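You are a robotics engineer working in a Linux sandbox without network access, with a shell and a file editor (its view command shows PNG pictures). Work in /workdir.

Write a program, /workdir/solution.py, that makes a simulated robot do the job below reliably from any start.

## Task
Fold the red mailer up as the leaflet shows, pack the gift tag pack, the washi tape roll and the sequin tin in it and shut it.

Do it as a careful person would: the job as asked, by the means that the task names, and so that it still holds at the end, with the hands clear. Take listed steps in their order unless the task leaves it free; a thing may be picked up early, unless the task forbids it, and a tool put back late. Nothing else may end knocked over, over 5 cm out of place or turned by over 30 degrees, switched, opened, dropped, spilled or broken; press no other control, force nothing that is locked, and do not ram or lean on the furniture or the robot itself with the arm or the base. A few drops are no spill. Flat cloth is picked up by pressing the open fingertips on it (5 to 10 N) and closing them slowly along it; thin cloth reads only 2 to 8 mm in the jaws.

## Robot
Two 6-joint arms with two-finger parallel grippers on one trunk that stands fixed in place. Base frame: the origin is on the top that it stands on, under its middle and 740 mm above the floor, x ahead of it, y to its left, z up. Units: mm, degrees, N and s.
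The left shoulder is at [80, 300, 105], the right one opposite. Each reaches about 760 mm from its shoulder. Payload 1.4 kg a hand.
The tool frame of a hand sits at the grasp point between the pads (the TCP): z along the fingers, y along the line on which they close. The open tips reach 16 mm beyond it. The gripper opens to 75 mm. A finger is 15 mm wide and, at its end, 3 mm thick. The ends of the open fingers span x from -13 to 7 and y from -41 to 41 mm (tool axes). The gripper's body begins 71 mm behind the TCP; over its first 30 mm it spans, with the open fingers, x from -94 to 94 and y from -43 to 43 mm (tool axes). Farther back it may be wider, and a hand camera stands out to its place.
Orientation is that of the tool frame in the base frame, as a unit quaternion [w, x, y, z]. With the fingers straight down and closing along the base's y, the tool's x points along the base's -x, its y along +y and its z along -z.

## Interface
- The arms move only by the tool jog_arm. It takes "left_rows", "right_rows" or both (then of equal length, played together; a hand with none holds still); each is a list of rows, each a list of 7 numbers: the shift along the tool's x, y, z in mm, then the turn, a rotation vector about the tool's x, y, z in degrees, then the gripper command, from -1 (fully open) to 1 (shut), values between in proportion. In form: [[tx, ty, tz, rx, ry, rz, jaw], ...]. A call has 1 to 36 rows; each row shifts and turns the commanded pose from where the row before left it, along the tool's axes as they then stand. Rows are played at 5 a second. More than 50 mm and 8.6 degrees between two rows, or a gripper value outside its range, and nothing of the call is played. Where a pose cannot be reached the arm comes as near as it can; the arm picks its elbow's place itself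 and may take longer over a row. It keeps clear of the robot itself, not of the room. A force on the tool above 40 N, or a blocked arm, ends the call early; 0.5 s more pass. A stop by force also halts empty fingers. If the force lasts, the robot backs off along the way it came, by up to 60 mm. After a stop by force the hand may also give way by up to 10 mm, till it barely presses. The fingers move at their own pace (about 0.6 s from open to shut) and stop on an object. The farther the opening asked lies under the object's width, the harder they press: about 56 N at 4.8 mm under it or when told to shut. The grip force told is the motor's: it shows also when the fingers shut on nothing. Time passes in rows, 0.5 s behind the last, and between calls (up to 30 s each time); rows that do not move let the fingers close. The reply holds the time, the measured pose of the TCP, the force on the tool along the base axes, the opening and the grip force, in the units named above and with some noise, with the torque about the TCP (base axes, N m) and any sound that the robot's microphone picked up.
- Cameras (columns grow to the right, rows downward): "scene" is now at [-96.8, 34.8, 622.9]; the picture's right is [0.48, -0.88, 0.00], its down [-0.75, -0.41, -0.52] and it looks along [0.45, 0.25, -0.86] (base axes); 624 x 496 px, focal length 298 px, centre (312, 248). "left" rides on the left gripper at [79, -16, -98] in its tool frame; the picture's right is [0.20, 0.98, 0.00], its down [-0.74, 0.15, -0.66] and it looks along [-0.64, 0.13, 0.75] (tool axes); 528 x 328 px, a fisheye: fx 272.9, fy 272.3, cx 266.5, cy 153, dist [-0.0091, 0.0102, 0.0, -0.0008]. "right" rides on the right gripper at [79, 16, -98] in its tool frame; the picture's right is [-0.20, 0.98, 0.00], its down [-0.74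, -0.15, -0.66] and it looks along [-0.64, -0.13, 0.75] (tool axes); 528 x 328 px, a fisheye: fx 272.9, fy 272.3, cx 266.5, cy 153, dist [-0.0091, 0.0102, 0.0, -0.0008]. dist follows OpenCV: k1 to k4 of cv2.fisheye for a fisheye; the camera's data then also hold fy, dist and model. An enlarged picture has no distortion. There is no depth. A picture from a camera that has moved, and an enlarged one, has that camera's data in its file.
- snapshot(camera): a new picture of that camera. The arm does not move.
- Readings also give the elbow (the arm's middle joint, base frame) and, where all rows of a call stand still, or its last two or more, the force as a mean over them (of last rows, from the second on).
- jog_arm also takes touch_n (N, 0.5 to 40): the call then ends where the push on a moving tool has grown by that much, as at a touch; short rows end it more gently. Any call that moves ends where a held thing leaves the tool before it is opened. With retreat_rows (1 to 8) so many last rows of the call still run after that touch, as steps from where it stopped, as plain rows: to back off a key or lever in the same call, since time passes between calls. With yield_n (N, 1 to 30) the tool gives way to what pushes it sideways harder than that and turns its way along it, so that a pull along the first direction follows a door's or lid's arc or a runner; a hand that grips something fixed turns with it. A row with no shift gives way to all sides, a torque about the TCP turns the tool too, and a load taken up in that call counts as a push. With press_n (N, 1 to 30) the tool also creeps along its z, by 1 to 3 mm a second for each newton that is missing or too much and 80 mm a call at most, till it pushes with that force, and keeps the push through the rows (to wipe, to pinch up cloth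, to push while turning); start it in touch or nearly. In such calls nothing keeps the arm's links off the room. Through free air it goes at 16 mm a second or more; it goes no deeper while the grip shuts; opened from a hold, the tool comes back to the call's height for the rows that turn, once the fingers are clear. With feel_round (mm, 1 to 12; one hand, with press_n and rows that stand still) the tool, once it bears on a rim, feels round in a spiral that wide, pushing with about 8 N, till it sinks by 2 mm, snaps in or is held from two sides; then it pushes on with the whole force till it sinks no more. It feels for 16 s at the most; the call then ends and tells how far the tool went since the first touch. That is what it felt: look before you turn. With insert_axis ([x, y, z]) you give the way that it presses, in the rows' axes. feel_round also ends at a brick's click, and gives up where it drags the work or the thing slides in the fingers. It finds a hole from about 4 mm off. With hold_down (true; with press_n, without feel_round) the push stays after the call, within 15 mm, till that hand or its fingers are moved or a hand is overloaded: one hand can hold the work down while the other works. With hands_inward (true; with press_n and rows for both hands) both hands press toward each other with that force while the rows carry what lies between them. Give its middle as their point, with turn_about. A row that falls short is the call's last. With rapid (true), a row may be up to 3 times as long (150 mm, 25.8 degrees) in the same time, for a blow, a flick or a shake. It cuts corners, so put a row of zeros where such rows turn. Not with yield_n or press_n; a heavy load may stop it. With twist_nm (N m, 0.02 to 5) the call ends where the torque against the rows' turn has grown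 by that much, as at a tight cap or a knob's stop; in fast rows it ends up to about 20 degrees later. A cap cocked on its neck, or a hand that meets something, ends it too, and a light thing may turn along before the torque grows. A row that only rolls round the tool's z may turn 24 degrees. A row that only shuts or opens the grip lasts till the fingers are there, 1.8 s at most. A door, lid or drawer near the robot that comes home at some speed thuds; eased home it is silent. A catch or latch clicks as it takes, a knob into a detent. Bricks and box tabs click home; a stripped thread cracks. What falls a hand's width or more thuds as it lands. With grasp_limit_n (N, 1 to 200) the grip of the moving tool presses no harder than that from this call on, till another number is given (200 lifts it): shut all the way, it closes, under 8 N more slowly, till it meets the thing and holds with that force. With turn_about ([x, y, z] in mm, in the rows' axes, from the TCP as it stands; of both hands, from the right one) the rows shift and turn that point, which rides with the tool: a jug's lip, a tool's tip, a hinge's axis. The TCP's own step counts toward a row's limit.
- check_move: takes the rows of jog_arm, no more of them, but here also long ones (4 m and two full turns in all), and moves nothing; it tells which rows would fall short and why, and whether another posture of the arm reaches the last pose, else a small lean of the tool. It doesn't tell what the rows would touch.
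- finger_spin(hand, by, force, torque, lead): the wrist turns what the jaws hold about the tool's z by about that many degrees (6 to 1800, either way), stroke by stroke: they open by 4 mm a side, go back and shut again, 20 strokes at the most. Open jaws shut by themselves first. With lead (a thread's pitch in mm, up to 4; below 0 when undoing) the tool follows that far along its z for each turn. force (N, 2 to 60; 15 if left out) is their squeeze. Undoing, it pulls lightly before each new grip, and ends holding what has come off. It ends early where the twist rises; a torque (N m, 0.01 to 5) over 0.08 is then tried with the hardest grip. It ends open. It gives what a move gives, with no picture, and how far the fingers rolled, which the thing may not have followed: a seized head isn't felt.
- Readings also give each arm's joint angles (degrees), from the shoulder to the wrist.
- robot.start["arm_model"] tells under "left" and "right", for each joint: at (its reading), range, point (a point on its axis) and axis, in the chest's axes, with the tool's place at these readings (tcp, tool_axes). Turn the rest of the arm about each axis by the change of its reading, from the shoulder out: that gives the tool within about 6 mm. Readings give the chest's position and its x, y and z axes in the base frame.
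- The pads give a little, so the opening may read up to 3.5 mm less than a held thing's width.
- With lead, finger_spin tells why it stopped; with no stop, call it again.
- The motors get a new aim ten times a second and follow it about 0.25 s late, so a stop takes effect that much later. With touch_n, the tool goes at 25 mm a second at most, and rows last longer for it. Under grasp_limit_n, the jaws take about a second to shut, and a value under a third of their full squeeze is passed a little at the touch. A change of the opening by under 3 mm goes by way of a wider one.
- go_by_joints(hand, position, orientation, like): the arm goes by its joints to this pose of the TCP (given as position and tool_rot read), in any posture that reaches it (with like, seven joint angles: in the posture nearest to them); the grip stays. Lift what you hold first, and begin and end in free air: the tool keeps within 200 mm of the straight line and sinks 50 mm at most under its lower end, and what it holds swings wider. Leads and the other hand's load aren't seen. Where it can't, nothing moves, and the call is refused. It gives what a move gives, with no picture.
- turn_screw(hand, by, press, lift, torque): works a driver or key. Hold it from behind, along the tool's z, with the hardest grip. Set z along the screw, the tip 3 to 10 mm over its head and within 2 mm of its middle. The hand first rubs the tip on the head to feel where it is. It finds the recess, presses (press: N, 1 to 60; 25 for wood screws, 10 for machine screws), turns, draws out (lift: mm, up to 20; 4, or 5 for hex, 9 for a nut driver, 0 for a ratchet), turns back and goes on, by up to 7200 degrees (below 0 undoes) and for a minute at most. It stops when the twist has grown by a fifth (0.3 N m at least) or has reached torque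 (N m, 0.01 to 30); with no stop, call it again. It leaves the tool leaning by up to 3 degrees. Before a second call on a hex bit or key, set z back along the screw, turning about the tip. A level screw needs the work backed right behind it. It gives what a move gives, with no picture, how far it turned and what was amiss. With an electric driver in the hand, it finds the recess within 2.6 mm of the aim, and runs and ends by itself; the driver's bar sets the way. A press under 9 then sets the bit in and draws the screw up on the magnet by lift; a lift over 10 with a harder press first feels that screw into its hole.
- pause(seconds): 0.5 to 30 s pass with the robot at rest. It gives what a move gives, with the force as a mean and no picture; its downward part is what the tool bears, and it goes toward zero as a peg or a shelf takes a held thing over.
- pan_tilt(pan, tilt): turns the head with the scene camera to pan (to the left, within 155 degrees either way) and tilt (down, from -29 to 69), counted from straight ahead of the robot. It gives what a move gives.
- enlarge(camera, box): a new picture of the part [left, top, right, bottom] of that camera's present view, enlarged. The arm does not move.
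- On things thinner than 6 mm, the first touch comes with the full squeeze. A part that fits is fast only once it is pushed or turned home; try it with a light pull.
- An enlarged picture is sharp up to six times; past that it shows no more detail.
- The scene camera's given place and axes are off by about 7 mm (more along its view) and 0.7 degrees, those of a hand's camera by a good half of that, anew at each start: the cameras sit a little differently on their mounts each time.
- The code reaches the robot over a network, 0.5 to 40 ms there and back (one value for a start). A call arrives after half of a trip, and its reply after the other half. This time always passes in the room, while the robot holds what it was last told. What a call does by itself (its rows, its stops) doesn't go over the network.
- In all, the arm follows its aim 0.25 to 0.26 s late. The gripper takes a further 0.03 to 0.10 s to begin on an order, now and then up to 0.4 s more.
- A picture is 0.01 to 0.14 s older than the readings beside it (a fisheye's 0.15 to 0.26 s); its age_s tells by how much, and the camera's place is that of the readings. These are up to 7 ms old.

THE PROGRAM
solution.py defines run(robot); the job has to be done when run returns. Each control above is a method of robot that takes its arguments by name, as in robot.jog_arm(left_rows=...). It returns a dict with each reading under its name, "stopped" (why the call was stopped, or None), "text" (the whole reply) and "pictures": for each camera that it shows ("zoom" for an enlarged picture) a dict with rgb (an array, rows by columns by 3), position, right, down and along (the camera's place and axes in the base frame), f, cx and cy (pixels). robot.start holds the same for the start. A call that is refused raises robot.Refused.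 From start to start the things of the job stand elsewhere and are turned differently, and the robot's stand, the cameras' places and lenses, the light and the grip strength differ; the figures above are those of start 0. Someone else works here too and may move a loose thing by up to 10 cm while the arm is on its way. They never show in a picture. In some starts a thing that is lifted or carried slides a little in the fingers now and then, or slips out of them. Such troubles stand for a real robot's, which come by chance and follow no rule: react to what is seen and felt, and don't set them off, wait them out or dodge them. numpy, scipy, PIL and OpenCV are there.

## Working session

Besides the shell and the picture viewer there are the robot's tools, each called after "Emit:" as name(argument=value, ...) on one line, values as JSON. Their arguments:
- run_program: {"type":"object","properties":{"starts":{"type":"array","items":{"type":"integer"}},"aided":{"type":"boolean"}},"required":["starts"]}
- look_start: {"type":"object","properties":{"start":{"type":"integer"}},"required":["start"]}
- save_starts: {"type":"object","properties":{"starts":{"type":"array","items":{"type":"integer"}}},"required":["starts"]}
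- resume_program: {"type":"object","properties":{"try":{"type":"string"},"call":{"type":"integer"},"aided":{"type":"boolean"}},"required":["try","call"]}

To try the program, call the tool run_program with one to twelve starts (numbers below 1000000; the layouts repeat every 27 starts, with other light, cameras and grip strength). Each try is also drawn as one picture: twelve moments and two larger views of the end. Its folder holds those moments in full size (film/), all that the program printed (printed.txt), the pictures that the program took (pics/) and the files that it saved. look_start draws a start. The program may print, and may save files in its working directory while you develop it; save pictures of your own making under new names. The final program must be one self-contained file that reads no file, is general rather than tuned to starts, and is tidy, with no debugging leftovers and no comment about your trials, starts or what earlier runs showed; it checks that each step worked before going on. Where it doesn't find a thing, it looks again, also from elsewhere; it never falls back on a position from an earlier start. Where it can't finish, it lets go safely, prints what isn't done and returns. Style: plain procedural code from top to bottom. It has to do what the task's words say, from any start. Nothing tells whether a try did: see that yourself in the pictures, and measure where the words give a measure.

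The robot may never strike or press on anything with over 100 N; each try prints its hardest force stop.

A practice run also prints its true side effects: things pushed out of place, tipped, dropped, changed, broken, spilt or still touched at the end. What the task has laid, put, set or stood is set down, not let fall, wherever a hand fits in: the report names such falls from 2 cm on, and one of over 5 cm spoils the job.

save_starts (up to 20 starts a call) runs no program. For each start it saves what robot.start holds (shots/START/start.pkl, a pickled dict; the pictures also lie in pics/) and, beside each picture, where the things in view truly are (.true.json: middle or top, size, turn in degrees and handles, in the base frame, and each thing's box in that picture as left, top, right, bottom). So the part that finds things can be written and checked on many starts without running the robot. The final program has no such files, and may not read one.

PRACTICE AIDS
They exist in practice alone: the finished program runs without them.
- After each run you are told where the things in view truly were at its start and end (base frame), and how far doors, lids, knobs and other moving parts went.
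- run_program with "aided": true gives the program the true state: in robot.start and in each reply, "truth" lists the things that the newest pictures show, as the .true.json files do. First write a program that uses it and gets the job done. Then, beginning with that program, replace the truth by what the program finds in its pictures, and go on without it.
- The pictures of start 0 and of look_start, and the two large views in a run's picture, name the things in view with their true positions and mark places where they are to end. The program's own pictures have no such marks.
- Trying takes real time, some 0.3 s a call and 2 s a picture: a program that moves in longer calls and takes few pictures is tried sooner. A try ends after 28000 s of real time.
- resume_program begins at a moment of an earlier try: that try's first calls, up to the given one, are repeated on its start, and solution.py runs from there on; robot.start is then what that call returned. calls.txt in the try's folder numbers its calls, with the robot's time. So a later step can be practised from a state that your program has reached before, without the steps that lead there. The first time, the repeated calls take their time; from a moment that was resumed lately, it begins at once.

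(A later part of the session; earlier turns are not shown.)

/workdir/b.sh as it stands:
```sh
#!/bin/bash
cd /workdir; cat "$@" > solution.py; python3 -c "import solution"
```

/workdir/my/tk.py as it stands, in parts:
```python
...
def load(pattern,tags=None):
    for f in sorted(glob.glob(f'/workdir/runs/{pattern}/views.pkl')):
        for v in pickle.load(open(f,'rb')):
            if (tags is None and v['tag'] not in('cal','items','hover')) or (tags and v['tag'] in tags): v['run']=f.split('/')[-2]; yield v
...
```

```bash
cd /workdir; cat > my/lk.py <<'E'
import sys,glob,pickle
for d in sorted(sum([glob.glob(f'/workdir/runs/{p}') for p in sys.argv[1].split(',')],[])):
    L=pickle.load(open(d+'/log.pkl','rb')); out=[]; on=0; n=0
    for e in L:
        tags=e.get('tags',[]); k=e['known']
        if 'comb' in tags: on=1
        if 'done' in tags or (on and len(out)>int(sys.argv[2])): 
            if on: print(d.split('/')[-1],' '.join(out[2:]))
            on=0; out=[]
        if on:
            r=e['r']; h='right' if abs(r['right_width']-2)>3 else 'left'
            a=[k.get(f'red mailer {h} {p}',{}).get('now',0) for p in('outer wall','wall top','inner wall')]
            out.append('%s[%.0f/%.0f/%.0f w%.1f]'%(''.join(t[0] for t in tags),*a,r[h+'_width'])+('CLICK' if 'click' in str(r.get('heard')) else ''))
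E
python3 my/lk.py '077_start[0126],077_start1[34],068*,069_start2*' 11 | cut -c1-260
```

```text
068_start1 c[89/94/50 w40.1] [88/93/46 w40.1] s[90/76/104 w8.6] [90/76/104 w9.4] d[90/83/97 w9.6]CLICK [90/83/97 w36.5]
068_start1 c[90/99/40 w40.3] [90/98/36 w40.1] s[90/84/81 w16.6] [90/84/81 w17.3] d[89/86/79 w19.0] s[90/69/111 w8.4] [90/82/98 w9.4]CLICK d[90/82/98 w9.4] s[90/82/98 w8.4] [90/82/98 w9.4]
069_start2 c[89/96/44 w40.2] [88/96/41 w40.2] s[90/91/72 w18.2] [89/92/71 w18.9] d[89/93/70 w20.3] s[90/85/80 w18.2] [90/86/79 w19.0] d[90/86/79 w19.0] s[90/78/90 w16.2] [90/79/90 w16.8]
069_start2 c[90/94/49 w40.2] [88/94/45 w40.2] s[90/77/92 w15.0] [90/76/92 w15.8] d[90/76/94 w17.0] s[90/69/111 w8.6] [90/69/111 w8.6] d[90/69/111 w8.6] s[90/69/111 w8.6] [90/69/111 w8.6]
069_start22 c[89/91/49 w40.3] [88/92/46 w40.0] s[90/69/111 w8.6] [90/69/111 w9.0] d[90/82/98 w9.6]CLICK [90/82/97 w36.5]
069_start22 c[90/99/40 w40.3] [90/98/38 w40.0] s[90/77/103 w8.6] [90/78/103 w9.3] d[90/86/95 w9.6]CLICK [90/86/94 w35.5]
077_start0 c[90/77/66 w40.2] c[89/78/78 w32.5] [89/78/78 w32.5] s[90/68/112 w8.3] [90/68/112 w9.1] d[90/72/108 w9.4] e[90/70/106 w14.3] [90/66/108 w14.4] [90/66/107 w14.4] s[90/68/112 w8.5]
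077_start1 c[89/71/75 w40.1] c[89/71/83 w34.3] [89/71/87 w31.9] s[90/68/112 w8.4] [90/68/112 w9.1] d[90/71/109 w9.4] e[90/68/108 w14.2] [90/64/110 w14.4] [90/65/109 w13.9] s[90/67/113 w8.4]
077_start1 c[16/49/90 w39.8] c[8/50/92 w31.7] [9/48/84 w31.7] s[1/1/2 w1.9] [1/1/2 w1.9] d[1/1/2 w2.2] e[20/39/68 w13.9] [23/38/64 w13.9] [24/38/64 w13.9] s[1/1/2 w1.9]
077_start1 c[24/35/61 w40.1] c[24/35/61 w31.9] [24/35/60 w31.9] s[1/1/2 w1.9] [1/1/2 w1.9] d[1/1/2 w2.2] e[19/38/66 w14.4] [24/37/64 w14.4] [24/37/64 w14.4] s[1/1/2 w1.9]
077_start1 c[23/36/62 w40.1] c[23/36/62 w31.9] [23/35/60 w31.9] s[1/1/1 w1.9] [1/1/1 w1.9] d[1/1/1 w2.2] e[20/38/66 w14.2] [24/37/64 w14.2] [24/37/64 w14.2] s[1/1/1 w1.9]
077_start13 c[90/62/76 w40.3] c[90/59/91 w32.5] [89/60/92 w31.9] s[90/61/119 w8.4] [90/60/119 w9.0] d[90/62/118 w9.0] e[90/61/113 w14.3] [90/58/114 w14.3] [90/58/114 w14.3] s[90/60/119 w8.4]
077_start14 c[88/66/79 w40.0] c[89/66/90 w32.4] [89/66/90 w32.0] s[90/67/113 w8.6] [90/67/113 w9.0] d[90/68/112 w9.4] e[90/66/109 w15.1] [90/65/110 w14.0] [90/62/112 w14.0] [90/63/112 w14.0]
077_start2 c[90/83/60 w40.2] c[89/87/67 w35.4] [89/88/69 w29.8] s[90/67/113 w8.3] [90/67/112 w9.1] d[90/81/99 w9.3]CLICK [90/80/99 w36.2]
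077_start2 c[90/99/41 w40.2] c[90/99/54 w32.3] [90/98/54 w32.5] s[90/68/112 w8.5] [90/68/112 w9.1] d[90/83/98 w9.4]CLICK [90/83/97 w35.5]
077_start6 c[90/86/54 w40.2] c[89/91/63 w32.4] [89/91/64 w31.6] s[90/68/112 w8.4] [90/68/112 w9.2] d[90/82/98 w9.5]CLICK [90/81/98 w36.5]
077_start6 c[90/99/42 w40.2] c[90/99/58 w28.9] [90/98/55 w32.1] s[90/69/111 w8.4] [90/69/111 w9.2] d[90/82/98 w9.5]CLICK [90/82/98 w36.5]
```

```bash
cd /workdir; for s in 0 13; do grep -E "^(hold|over [lr]|LOOK (bend|raise_b|turn_b))" runs/077_start$s/lines.txt | cut -c1-110 | sed -n '2,15p'; done; echo; for d in runs/077* runs/068* runs/069*; do echo -n "$d: "; grep -E "^(free|squeeze)" $d/lines.txt | grep -o "^[a-z]*\|B[0-9]*" | tr '\n' ' ' | cut -c1-75; echo -n " carry "; grep -E "^astride" $d/lines.txt | grep -o "B[0-9]*" | head -3| tr '\n' ' '; grep -m1 -c HEARD $d/lines.txt; done | paste - - 
```

```text
LOOK raise_back (262,97,180) F50 T9 mis89  | err T-7
hold l 7,-34,3 F 1,-8,23 w0 (261,79,179) F34 T16
LOOK bend_back (260,80,178) F50 T9 mis281  | err T-7 F+16
LOOK bend_back (260,77,178) F50 T4 B25 mis429  | err F+18
over r -18,73,65 F 4,5,1 w0 (260,76,178) F32 B80
over r -18,56,66 F 0,2,1 w0 (260,76,178) F32 B95
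over r -18,35,60 F 1,3,2 w0 (260,76,178) F32 B114
over r -18,21,46 F 0,3,2 w0 (260,76,178) F32 B133
over r -18,17,40 F 1,4,7 w0 (260,76,178) F32 B139 be--8
LOOK raise_back (260,76,178) F39 B81 mis93  | err
LOOK turn_blank (281,56,228) F50 B75 mis0  | err
LOOK turn_blank (281,2,270) F49 B75 mis0  | err
LOOK raise_back (258,91,180) F47 T6 mis72  | err T-5
hold l 11,-21,3 F -1,-6,22 w0 (258,87,180) F39 T11
LOOK bend_back (257,87,180) F47 T6 mis0  | err T-5 F+8
LOOK bend_back (257,84,180) F47 T6 B24 mis0  | err F+9
over r -15,77,64 F 2,5,2 w0 (258,85,180) F38 B77
over r -15,58,66 F 1,4,1 w0 (258,85,180) F38 B94
over r -16,37,60 F 0,2,2 w0 (258,85,180) F38 B114
over r -15,24,44 F 2,3,3 w0 (258,85,180) F38 B132
over r -15,21,40 F 1,4,9 w0 (258,85,180) F38 B138 L-5 be+-5 be--5
LOOK raise_back (255,84,181) F39 B79 mis75  | err
LOOK turn_blank (281,52,228) F46 B73 mis66  | err
LOOK turn_blank (278,2,270) F48 B73 mis0  | err

runs/077_start0: squeezed squeezed free B81 free B72 free B64 free B81 squeeze B83 squeeze B	 carry B80 B74 B73 0
runs/077_start1: squeezed squeezed free B80 free B72 free B64 free B81 squeeze B83 squeeze B	 carry B80 B74 B73 0
runs/077_start10: squeezed squeezed squeezed free B81 free B72 free B72 free B72 	 carry B81 B74 B73 0
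runs/077_start11: squeezed squeezed free B79 	 carry B78 B72 B72 0
runs/077_start13: squeezed squeezed squeezed free B79 free B71 free B71 free B63 free B80 squ	 carry B79 B72 B72 0
runs/077_start14: squeezed squeezed squeezed squeezed free B80 free B71 free B71 free B63 fre	 carry B79 B73 B72 0
runs/077_start2: squeezed squeezed free B81 free B73 free B65 free B81 squeeze B84 free B84 	 carry B81 B74 B73 1
runs/077_start3: squeezed squeezed free B81 free B72 free B72 free B64 free B81 squeeze B83 	 carry B80 B74 B73 0
runs/077_start4: squeezed squeezed squeezed squeezed free B80 	 carry B79 B73 B72 0
runs/077_start5: squeezed squeezed squeezed squeezed free B80 free B72 free B72 free B72 	 carry B80 B74 B73 0
runs/077_start6: squeezed squeezed free B82 free B73 free B65 free B82 squeeze B84 free B84 	 carry B82 B74 B76 1
runs/077_start9: squeezed squeezed squeezed squeezed squeezed squeezed squeezed free B80 fre	 carry B80 B74 B73 0
runs/068_start1: squeezed free B82 free B74 free B66 free B82 squeeze B86 free B86 free B86 	 carry B82 B75 B74 1
runs/069_start2: squeezed squeezed free B83 free B74 free B67 free B83 squeeze B85 squeeze B	 carry B82 B76 B75 0
runs/069_start22: squeezed squeezed free B82 free B74 free B66 free B83 squeeze B85 free B85 	 carry B82 B75 B74 1
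runs/069_start3: squeezed squeezed free B83 free B74 free B67 free B83 squeeze B86 squeeze B	 carry B83 B76 B75 0
runs/069_start5: squeezed squeezed squeezed free B81 free B73 free B65 free B82 squeeze B86 	 carry B81 B74 B74 1
runs/069_start9: squeezed squeezed squeezed squeezed squeezed free B81 free B73 free B65 fre	 carry B81 B74 B74 1
```

```bash
cd /workdir; for d in runs/077*; do echo -n "${d#runs/077_start}: "; grep -E "^(squeezed|flip [lr]|LOOK raise_(front|back)|LOOK bend_back)" $d/lines.txt | awk '/^squeezed/{printf " <%s",$6} /^flip/{printf ",%s",$6} /^LOOK raise/{ $1=$2=$3=""; gsub(/mis[0-9]+|\| err|  +/," "); printf ">%s",$0} /^LOOK bend/{ if(match($0,/ B[0-9]+/)) printf " lift%s",substr($0,RSTART,RLENGTH)}' | sed 's/  */ /g; s/w//g' | cut -c1-330; echo; done | grep -v '^$'; grep -h LOOK runs/077*/lines.txt | grep -o "mis[0-9]* \(WIDE\)*" | sed 's/mis//' | sort -n | tail -8 | tr '\n' ';'; grep -h LOOK runs/077*/lines.txt | grep -oE " (x|y|yaw)[+-][0-9]+" | sort | uniq -c | tr '\n' ';' | sed 's/  */ /g'
```

```text
0:  <60,60,60,60> F20 <64,63,62,40> F50 T9 T-7 lift B25> F39 B81 
1:  <60,60,59,59> F18 <63,62,60,56> F49 T9 T-6 lift B23> F40 B80 
10:  <62,62> F14 <60,60> F20 <64,62,61,55> F47 T11 T-5 lift B23> F37 B81 
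11:  <62,62,62,62> F20 <62,62,61,41> F45 T7 T-5 lift B24> F40 B78 
13:  <59,59> F11 <63,62> F20 <62,61,58,35> F47 T6 T-5 lift B24> F39 B79 
14:  <60,60,60,60> F16 <59,59,59,58> F24 F-9 <64,63,62,0> F47 T3 T-6 <59,58,58,55> F48 T14 T-7 lift B25> F40 B79 
2:  <62,62,62,61> F18 <64,64,63,55> F50 T6 T-10 lift B23> F40 B81 
3:  <64,63,61,61> F18 <63,62,61,55> F49 T7 T-9 lift B24> F39 B81 
4:  <56,56> F9 <61,61> F15 <61,61> F21 <63,62,61,26> F47 T6 T-6 lift B24> F40 B79 
5:  <57,57> F11 <0> F10 <61,61> F19 <62,62,60,54> F47 T8 T-7 lift B24> F37 B80 
6:  <62,62,62,61> F20 <62,61,58,34> F48 T7 lift B25> F38 B82 
9:  <73,32> <58,58> F12 <60,60> F18 <62,59,27> F45 T-3 <62,61,26> F45 T-3 <64,64,41> F45 <62,57,56,55> F46 T12 T-6 lift B24> F37 B80 
456 ;525 ;532 ;569 ;611 WIDE;615 ;636 ;735 WIDE;
```

```bash
cd /workdir; for s in 2 6; do echo == $s; sed -n '/^HOVER/,$p' runs/077_start$s/lines.txt | grep -E "^(HOVER|ITEM|SETB|STOP|LOOK (fold_w|close|wings|bend)|enter|shut|squared|off|HEARD)" | cut -c1-150; done; grep -B3 -A8 -m1 "^STOP" runs/077_start5/lines.txt | cut -c1-140 | head -3; tail -n 4 runs/077_start5/lines.txt | cut -c1-120
```

```text
== 2
HOVER gift tag pack 0.90 [265. 657.   9.] 316 (array([266.1, 660. ,  14. ]), -44.0, 0)
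HOVER gift tag pack 0.90 [266. 657.   9.] 316 (array([266.1, 660. ,  14. ]), -44.0, 0)
ITEM gift tag pack [-48.  -1.  11.] 0
HOVER washi tape roll 0.89 [202. 598.   9.] None (array([200.1, 599. ,  14. ]), -47.0, 0)
HOVER washi tape roll 0.88 [203. 596.   9.] None (array([200.1, 599. ,  14. ]), -47.0, 0)
ITEM washi tape roll [13. 27. 11.] 0
HOVER sequin tin 0.84 [136. 536.   9.] None (array([134.1, 538. ,  14. ]), -47.0, 0)
HOVER sequin tin 0.82 [138. 535.   9.] None (array([134.1, 538. ,  14. ]), -47.0, 0)
ITEM sequin tin [ 32. -22.  11.] 0
LOOK fold_wings (281,-2,269) F88 B92 w+58 w-59 mis16  | err
LOOK fold_wings (279,3,269) F88 B92 w+97 w-99 mis13  | err
LOOK bend_tuck (285,-16,271) F88 B92 w+93 w-93 mis23  | err
LOOK bend_tuck (286,-17,270) F88 T54 B88 w+93 w-93 mis314  | err
LOOK wings (266,-14,252) F89 T54 B88 w+93 w-93 mis569  | err
LOOK close_lid (264,-13,251) F90 T54 B87 w+93 w-93 mis299  | err
STOP stopped in row 2 (left hand): the held thing left the tool; the commanded pose is now the measured one []
enter l 35,-23,90 F 1,-2,2 w40 (271,-16,252) F86 B91 L75 T101 w+92 w-93
enter l 35,-21,89 F -2,-2,1 w41 (271,-16,251) F84 B91 L76 T97 w+92 w-93
enter l 34,-15,84 F -2,-2,-0 w58 (270,-16,251) F84 B91 L79 T96 w+92 w-93
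enter l 33,-12,81 F -2,-1,3 w72 (270,-16,251) F84 B91 L81 T95 w+92 w-93
shut l 34,-15,67 F 1,1,11 w72 (269,-15,251) F84 B91 L91 T88 w+92 w-92
off l 33,-52,86 F 0,0,-1 w72 (269,-15,251) F84 B91 L91 T88 w+92 w-92
squared l 39,-68,48 F -2,-3,-0 w0 (273,-16,250) F84 B91 L91 T88 w+92 w-92
LOOK close (268,-15,248) F92 T86 B91 L89 w+93 w-93 mis88  | err F+8
== 6
HOVER gift tag pack 0.89 [ 15. 674.   9.] 34 (array([  0.6, 665.1,  14. ]), 34.0, 0)
HOVER gift tag pack 0.90 [ 16. 673.   9.] 34 (array([  0.6, 665.1,  14. ]), 34.0, 0)
ITEM gift tag pack [-49. -14.  11.] 0
HOVER washi tape roll 0.87 [ 52. 593.   9.] None (array([ 46. , 587.8,  14. ]), 31.0, 0)
HOVER washi tape roll 0.88 [ 53. 593.   9.] None (array([ 46. , 587.8,  14. ]), 31.0, 0)
ITEM washi tape roll [12. 23. 11.] 0
HOVER sequin tin 0.82 [102. 519.   9.] None (array([ 92.5, 516.5,  14. ]), 31.0, 0)
HOVER sequin tin 0.83 [101. 518.   9.] None (array([ 92.5, 516.5,  14. ]), 31.0, 0)
ITEM sequin tin [ 34. -28.  11.] 0
LOOK fold_wings (271,-12,269) F88 B91 w+58 w-59 mis12  | err
LOOK fold_wings (272,-11,268) F88 B92 w+93 w-98 mis28  | err
LOOK bend_tuck (286,-14,270) F88 B92 w+93 w-93 mis0  | err
LOOK bend_tuck (286,-14,270) F88 T54 B87 w+93 w-93 mis289  | err
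LOOK wings (264,-15,251) F89 T53 B87 w+93 w-93 mis417  | err
LOOK close_lid (261,-13,251) F90 T53 B87 w+93 w-93 mis255  | err
STOP stopped in row 2 (left hand): the held thing left the tool; the commanded pose is now the measured one []
enter l 39,-22,90 F 3,-0,3 w43 (269,-15,251) F89 B91 L75 T101 w+92 w-92
enter l 39,-20,86 F -0,-2,1 w42 (268,-13,250) F84 B91 L78 T96 w+92 w-92
enter l 36,-16,83 F -1,-2,1 w58 (267,-13,250) F84 B91 L80 T96 w+92 w-92
enter l 36,-12,79 F -1,-1,2 w72 (266,-13,249) F84 B91 L82 T94 w+92 w-92
shut l 35,-13,67 F 2,2,12 w72 (265,-12,249) F84 B91 L91 T88 w+92 w-92
off l 37,-49,90 F -2,-3,-2 w72 (265,-12,249) F84 B91 L91 T88 w+92 w-92
squared l 44,-68,47 F -0,-4,-1 w0 (270,-13,249) F84 B91 L91 T88 w+92 w-92
LOOK close (266,-11,247) F92 T91 B91 L96 w+93 w-93 mis91  | err F+8 L+5
squeezed l 30,-68,2 F 2,0,18 w57 (255,43,57) 
8.8
flip l 29,-61,1 F 3,-5,22 w57 (255,43,57) F18
free r 167,-18,55 F -2,-2,-1 w0 (271,4,270) F82 B72 fe+101
LOOK turn_in_ear (270,4,271) F83 B72 mis0  | err fe+-102
NOT DONE fold a front ear in
STOP stopped in row 1 (left hand): the force on the tool passed its limit at 40 N (the readings are from after the stop)
```

```bash
cd /workdir && ls && ls my && cat r.sh && wc -l my/*.py && cat my/lib.py
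```

```text
b.sh
my
my_bak1
pics
r.sh
runs
shots
solution.py
start0
an.py
blank.png
c1.py
cal.py
cal2.py
cal3.py
cal4.py
cal5.py
cm.py
dbg.py
dry.py
e10.py
e11.py
e12.py
e13.py
e14.py
e15.py
e16.py
e17.py
e18.py
e19.py
e20.py
e21.py
e22.py
e7.py
e8.py
e9.py
g.png
geo.py
it1.py
it2.py
it3.py
kin.py
leaf.png
lg.py
lib.py
lk.py
m0.png
m1.png
m2.png
main1.py
main2.py
mo.py
mont.py
o.png
old
ops.py
packsearch.py
rect.py
state.py
stiff.py
t.py
tk.py
tk1.py
top.py
tv.py
undef.py
v1
v1.py
views.py
vis.py
#!/bin/bash
# r.sh "stages" [run call [nodry]]: build the pipeline with these stages, optionally from a saved state, and dry-run it
cd /workdir; if [ -n "$2" ]; then python3 my/state.py $2 $3 > /tmp/state.py; else echo > /tmp/state.py; fi
if [ "$1" = all ]; then echo > /tmp/stages.py; else echo "STAGES = '$1'" > /tmp/stages.py; fi
./b.sh my/lib.py my/vis.py my/dbg.py /tmp/state.py my/ops.py my/main2.py /tmp/stages.py; [ -n "$2" ] && [ -z "$4" ] && python3 my/dry.py; python3 my/undef.py
     9 my/an.py
    26 my/c1.py
    69 my/cal.py
    48 my/cal2.py
     9 my/cal3.py
    53 my/cal4.py
    35 my/cal5.py
    34 my/cm.py
    72 my/dbg.py
    71 my/dry.py
    12 my/e10.py
     8 my/e11.py
    15 my/e12.py
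    10 my/e13.py
     5 my/e14.py
     6 my/e15.py
     6 my/e16.py
     4 my/e17.py
     4 my/e18.py
    15 my/e19.py
    28 my/e20.py
    26 my/e21.py
    13 my/e22.py
    16 my/e7.py
    21 my/e8.py
    15 my/e9.py
    95 my/geo.py
    14 my/it1.py
    22 my/it2.py
    12 my/it3.py
    24 my/kin.py
     8 my/lg.py
   338 my/lib.py
    13 my/lk.py
   133 my/main1.py
   350 my/main2.py
    16 my/mo.py
    20 my/mont.py
   591 my/ops.py
    22 my/packsearch.py
    23 my/rect.py
    12 my/state.py
    13 my/stiff.py
    41 my/t.py
     9 my/tk.py
    38 my/tk1.py
    15 my/top.py
    14 my/tv.py
     7 my/undef.py
    20 my/v1.py
    51 my/views.py
   333 my/vis.py
  2864 total
import re

import cv2
import numpy as np
from scipy.ndimage import map_coordinates
from scipy.optimize import least_squares
from scipy.spatial.transform import Rotation as Rot
UP = np.array([0., 0., 1.])
BASE = {'left': np.array([60., 300., 0.]), 'right': np.array([60., -300., 0.])}
SIDE = {'left': 1, 'right': -1}
OTHER = {'left': 'right', 'right': 'left'}
LIMITS = np.array([[-148, 148], [-88, 118], [2, 175], [-88, 88], [-88, 88], [-118, 118]], float)
STIFF = np.array([80., 80, 60, 10, 12, 10]) * 1000
SAG = np.array([0, 0.45 / 400, 0.4 / 400, 0.35 / 100, 0.8 / 100, 0])
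USUAL_ERROR = np.array([0, 0, 0, 0, 0, 0, 0, 0, 0, 0, -0.7, -0.6, 0, 0, 0, 0, 0, 0])
ERROR_SPREAD = np.array([1, 1, 1, 2, 2, 2.5, 4, 4, 2, 0.3, 0.3, 0.4, 4, 4, 4, 0.4, 0.4, 0.4])
TIP = np.array([-1., 0, 15.])
S = {}


class Setback(Exception):
    pass


class Unfinished(Exception):
    pass


def unit(v):
    v = np.asarray(v, float)
    return v / np.sqrt(v @ v)


def rotation(degrees):
    return cv2.Rodrigues(np.radians(np.asarray(degrees, float)))[0]


def turn(axis, deg):
    return rotation(unit(axis) * deg)


def cross(a, b):
    return np.array([a[1] * b[2] - a[2] * b[1], a[2] * b[0] - a[0] * b[2], a[0] * b[1] - a[1] * b[0]])


def frame(z, x):
    z = unit(z)
    x = unit(np.asarray(x, float) - z * np.dot(x, z))
    return np.column_stack([x, cross(z, x), z])


def ik(hand, P, R):
    W = P - 166.3 * R[:, 2] - 44 * R[:, 0] - BASE[hand]
    az = np.arctan2(W[1], W[0])
    r = np.array([np.cos(az), np.sin(az), 0])
    n = cross(UP, r)
    side = np.arcsin(np.clip(R[:, 2] @ n, -1, 1))
    pitch = np.arctan2(R[:, 2] @ r, R[2, 2]) % (2 * np.pi)
    u, v = W @ r - 20 - 74 * np.sin(pitch), W[2] - 105 - 74 * np.cos(pitch)
    c = (u * u + v * v - 264 ** 2 - 252.2 ** 2) / (2 * 264 * 252.2)
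    e = np.arccos(np.clip(c, -1, 1))
    sh = np.arctan2(u, v) - np.arctan2(252.2 * np.sin(e), 264 + 252.2 * np.cos(e))
    el = e + np.radians(13.76)
    x0 = r * np.cos(pitch) - UP * np.sin(pitch)
    roll = np.arctan2(cross(x0, R[:, 0]) @ R[:, 2], x0 @ R[:, 0])
    q = np.degrees([az, sh, el, pitch - sh - el, side, roll])
    slack = min((q - LIMITS[:, 0]).min(), (LIMITS[:, 1] - q).min(), np.degrees(e) - 12 if c < 1 else -12 - 100 * (c - 1))
    return q, slack


def chain(hand, q):
    az, sh, el, wr, side, roll = np.radians(q)
    r = np.array([np.cos(az), np.sin(az), 0])
    n = cross(UP, r)
    along = lambda a: r * np.sin(a) + UP * np.cos(a)
    pitch = sh + el + wr
    shoulder = BASE[hand] + 20 * r + 105 * UP
    elbow = shoulder + 264 * along(sh)
    wrist = elbow + 252.2 * along(sh + el - np.radians(13.76))
    W = wrist + 74 * along(pitch)
    z = along(pitch) * np.cos(side) + n * np.sin(side)
    R = frame(z, turn(z, np.degrees(roll)) @ along(pitch + np.pi / 2))
    return W + 166.3 * z + 44 * R[:, 0], R, [BASE[hand], shoulder, elbow, wrist, W, W], [UP, n, n, n, -along(pitch + np.pi / 2), z]


def fk(hand, q):
    return chain(hand, q)[:2]


def torques(hand, q, point, F):
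    P, R, joints, axes = chain(hand, q)
    return np.array([axis @ cross(P + R @ point - joint, F) for joint, axis in zip(joints, axes)])


def sagged(hand, q):
    return q + SAG * torques(hand, q, np.array([-35, 0, -110]), -UP)


def corrected(hand, q, error):
    P, R = fk(hand, q + error[:6])
    Q = rotation([error[9], error[10], 0])
    return BASE[hand] + error[6:9] + (1 + error[11] / 100) * Q @ (P - BASE[hand]), Q @ R


def true_pose(hand, P, R):
    return corrected(hand, sagged(hand, ik(hand, P, R)[0]), S['error'][hand])


def motor_pose(hand, P, R):
    p, Q = P, R
    for _ in range(3):
        got, turned = true_pose(hand, p, Q) if ik(hand, p, Q)[1] > -12 else (P, R)
        p, Q = p + P - got, R @ turned.T @ Q
    return p, Q


def note(r):
    S['last'] = r
    S['clicks'] = S.get('clicks', 0) + str(r.get('heard')).count('click')
    return r


def wait(seconds):
    note(S['robot'].pause(seconds=seconds))


def reading(hand):
    r = S['last']
    w, x, y, z = r[hand + '_tool_rot']
    return np.array(r[hand + '_position'], float), Rot.from_quat([x, y, z, w]).as_matrix()


def measured(hand):
    return true_pose(hand, *reading(hand))


def force(hand):
    return np.array(S['last'][hand + '_ft_force'])


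def sync(hand):
    S['cmd'][hand] = measured(hand)


def begin(robot):
    S.update(robot=robot, last=robot.start, cmd={}, jaw={}, error=dict(scene=np.zeros(6), left=USUAL_ERROR, right=USUAL_ERROR))
    for h in BASE:
        sync(h)
        S['jaw'][h] = 1 - 2 * min(robot.start[h + '_width'], 75) / 75
        if S['jaw'][h] > 0.9: S['jaw'][h] = 1
        if S['jaw'][h] < -0.97: S['jaw'][h] = -1


def blend(R0, R1, t):
    return R0 @ Rot.from_rotvec(t * Rot.from_matrix(R0.T @ R1).as_rotvec()).as_matrix()


def between(a, b, t):
    return a[0] + t * (b[0] - a[0]), blend(a[1], b[1], t)


def dense(start, poses, step, ang=7.0):
    out = []
    for a, b in zip([start, *poses], poses):
        turned = np.degrees(Rot.from_matrix(a[1].T @ b[1]).magnitude())
        n = int(max(1, np.ceil(max(np.linalg.norm(b[0] - a[0]) / step, turned / ang) - 1e-6)))
        out += [between(a, b, k / n) for k in range(1, n + 1)]
    return out


def play(paths, jaws=None, **opts):
    S['jaw'].update(jaws or {})
    for h, path in paths.items():
        sl = [ik(h, *p)[1] for p in path]
        if min(sl) < 0: say('UNREACH', h, int(np.argmin(sl)), len(sl), ik(h, *path[int(np.argmin(sl))]))
    count = min(36, max(map(len, paths.values())))
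    rows = {h + '_rows': [] for h in paths}
    for h, path in paths.items():
        P0, R0 = motor_pose(h, *S['cmd'][h])
        for k in range(count):
            S['cmd'][h] = path[min(k, len(path) - 1)]
            P, R = motor_pose(h, *S['cmd'][h])
            rows[h + '_rows'].append([*map(float, R0.T @ (P - P0)), *map(float, Rot.from_matrix(R0.T @ R).as_rotvec(degrees=True)), float(S['jaw'][h])])
            P0, R0 = P, R
    r = note(S['robot'].jog_arm(**rows, **opts))
    if r['stopped']:
        paths = {h: paths.get(h, [S['cmd'][h]]) for h in BASE}
        for h in BASE:
            sync(h)
        row = re.search(r'row (\d+).*left the tool', r['stopped'])
        if not row:
            raise Setback(r['stopped'])
        return play({h: dense(S['cmd'][h], path[int(row[1]) - 1:] or path[-1:], 30) for h, path in paths.items()}, **opts)
    rest = {h: path[count:] for h, path in paths.items() if path[count:]}
    return play(rest, **opts) if rest else r


def move(hand, poses, step=30, jaw=None, **opts):
    return play({hand: dense(S['cmd'][hand], poses, step)}, None if jaw is None else {hand: jaw}, **opts)


def shift(hand, d, step=30, **opts):
    P, R = S['cmd'][hand]
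    return move(hand, [(P + np.asarray(d, float), R)], step, **opts)


def grip(hand, jaw, rows=3, **opts):
    return play({hand: [S['cmd'][hand]] * rows}, {hand: jaw}, **opts)


def joint_path(hand, P, R):
    q0, q1 = ik(hand, *S['cmd'][hand])[0], ik(hand, P, R)[0]
    n = int(max(2, np.abs(q1 - q0).max() / 5))
    lowest = min(P[2], S['cmd'][hand][0][2])
    stations = [fk(hand, q0 + (q1 - q0) * k / n) for k in range(1, n)]
    return dense(S['cmd'][hand], [(np.r_[p[:2], max(p[2], lowest)], Q) for p, Q in stations] + [(P, R)], 44, 8.0)


def swing(hand, P, R, jaw=None):
    return play({hand: joint_path(hand, np.asarray(P, float), R)}, None if jaw is None else {hand: jaw})


def settle(hand, tol=1.0, tries=3):
    goal = S['cmd'][hand]
    for _ in range(tries):
        sync(hand)
        if np.linalg.norm(S['cmd'][hand][0] - goal[0]) < tol:
            break
        move(hand, [goal, goal])
    S['cmd'][hand] = goal


def settle_both():
    goal = dict(S['cmd'])
    for hand in BASE:
        sync(hand)
    both(goal.get, goal.get)


def pose_at(hand, p, R, F=None, tip=TIP):
    P = np.asarray(p, float) - R @ tip
    if F is None:
        return P, R
    q = ik(hand, P, R)[0]
    return fk(hand, q + np.degrees(torques(hand, q, tip, F) / STIFF))


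def leaning(hand, p, tilt, roll=0):
    r = unit((np.asarray(p) - BASE[hand]) * [1, 1, 0])
    z = -UP * np.cos(np.radians(tilt)) + r * np.sin(np.radians(tilt))
    return frame(z, turn(z, roll) @ -r)


def both(*stations, step=30, jaw=None, **opts):
    paths, at = {h: [] for h in BASE}, dict(S['cmd'])
    for station in stations:
        goal = {h: station(h) for h in BASE}
        n = max(len(dense(at[h], [goal[h]], step)) for h in BASE)
        for h in BASE:
            paths[h] += [between(at[h], goal[h], k / n) for k in range(1, n + 1)]
        at = goal
    return play(paths, None if jaw is None else dict.fromkeys(BASE, jaw), **opts)


def panel_table():
    span = lambda x, y0, y1: [(-x, y0), (x, y0), (x, y1), (-x, y1)]
    table = {'floor': (None, 0, (0, 0), span(98.3, -61.5, 61.5)),
             'front': ('floor', 61.5, (0, -1), span(95, -125.5, -61.5)),
             'back': ('floor', 61.5, (0, 1), span(95, 61.5, 126.5)),
             'lid': ('back', 126.5, (0, 1), span(87, 126.5, 245.7)),
             'tuck': ('lid', 245.7, (0, 1), [(-81, 245.7), (81, 245.7), (81, 286), (76, 298), (64, 304), (-64, 304), (-76, 298), (-81, 286)])}
    for s in (1, -1):
        side = lambda points, t=1: [(s * x, t * y) for x, y in points]
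        ear = [(95, 64), (150.5, 64), (150.5, 108), (125, 122), (95, 124)]
        table.update({('front ear', s): ('front', 95, (s, 0), side(ear, -1)),
                      ('back ear', s): ('back', 95, (s, 0), side(ear)),
                      ('wing', s): ('lid', 87, (s, 0), side([(87, 127), (105, 133), (125, 152), (141, 177), (141, 219), (87, 239)])),
                      ('outer', s): ('floor', 98.3, (s, 0), side([(98.3, -61.5), (163.3, -61.5), (163.3, 61.5), (98.3, 61.5)])),
                      ('top', s): (('outer', s), 163.3, (s, 0), side([(163.3, -58), (170.1, -58), (170.1, 58), (163.3, 58)])),
                      ('inner', s): (('top', s), 170.1, (s, 0), side([(170.1, -58), (231, -55.5), (231, 55.5), (170.1, 58)]))})
    return {k: (parent, at, np.array([*d, 0.]), np.array([(x, y, 1.5) for x, y in outline])) for k, (parent, at, d, outline) in table.items()}


PANELS = panel_table()


def twist(point, axis):
    K = np.zeros((4, 4))
    K[:3, :3] = np.cross(np.eye(3), axis)
    K[:3, 3] = cross(point, axis)
    return K


HINGES = {name: twist(d * at + 1.5 * UP, cross(d, UP) if parent else UP) for name, (parent, at, d, _) in PANELS.items()}


def fold(box):
    placed = {}
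    for name, (parent, *_) in PANELS.items():
        K, angle = HINGES[name], np.radians(box.get(name, 0) if parent else box['yaw'])
        M = np.eye(4) + np.multiply.outer(np.sin(angle), K) + np.multiply.outer(1 - np.cos(angle), K @ K)
        if not parent:
            M[..., 0, 3], M[..., 1, 3] = box['x'], box['y']
        placed[name] = placed[parent] @ M if parent else M
    return {name: (M[..., :3, :3], M[..., :3, 3]) for name, M in placed.items()}


def on(box, name, x, y, z=1.5):
    R, t = fold(box)[name]
    return t + R @ np.array([x, y, z], float)


def tool(hand, p, z, y):
    z = unit(z)
    return max((frame(z, cross(s * np.asarray(y, float), z)) for s in (1, -1)), key=lambda R: ik(hand, *pose_at(hand, p, R))[1])


def lean(d, deg):
    return -UP * np.cos(np.radians(deg)) + unit(d) * np.sin(np.radians(deg))


def tip_of(hand, tip=TIP):
    P, R = measured(hand)
    return P + R @ tip


def press(hand, p, R, newtons, aside=0):
    move(hand, [pose_at(hand, p + 12 * UP, R)], step=20)
    settle(hand, tries=1)
    move(hand, [pose_at(hand, p, R), pose_at(hand, p, R, -4 * UP)], step=8)
    p = tip_of(hand)
    move(hand, [pose_at(hand, p, R, -newtons * UP), pose_at(hand, p, R, aside - newtons * UP)], step=12)
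    S['held', hand] = p, R


def unpress(hand, rise=40):
    p, R = tip_of(hand), S.pop(('held', hand))[1]
    move(hand, [pose_at(hand, p, R), pose_at(hand, p + rise * UP, R)], step=15)
```

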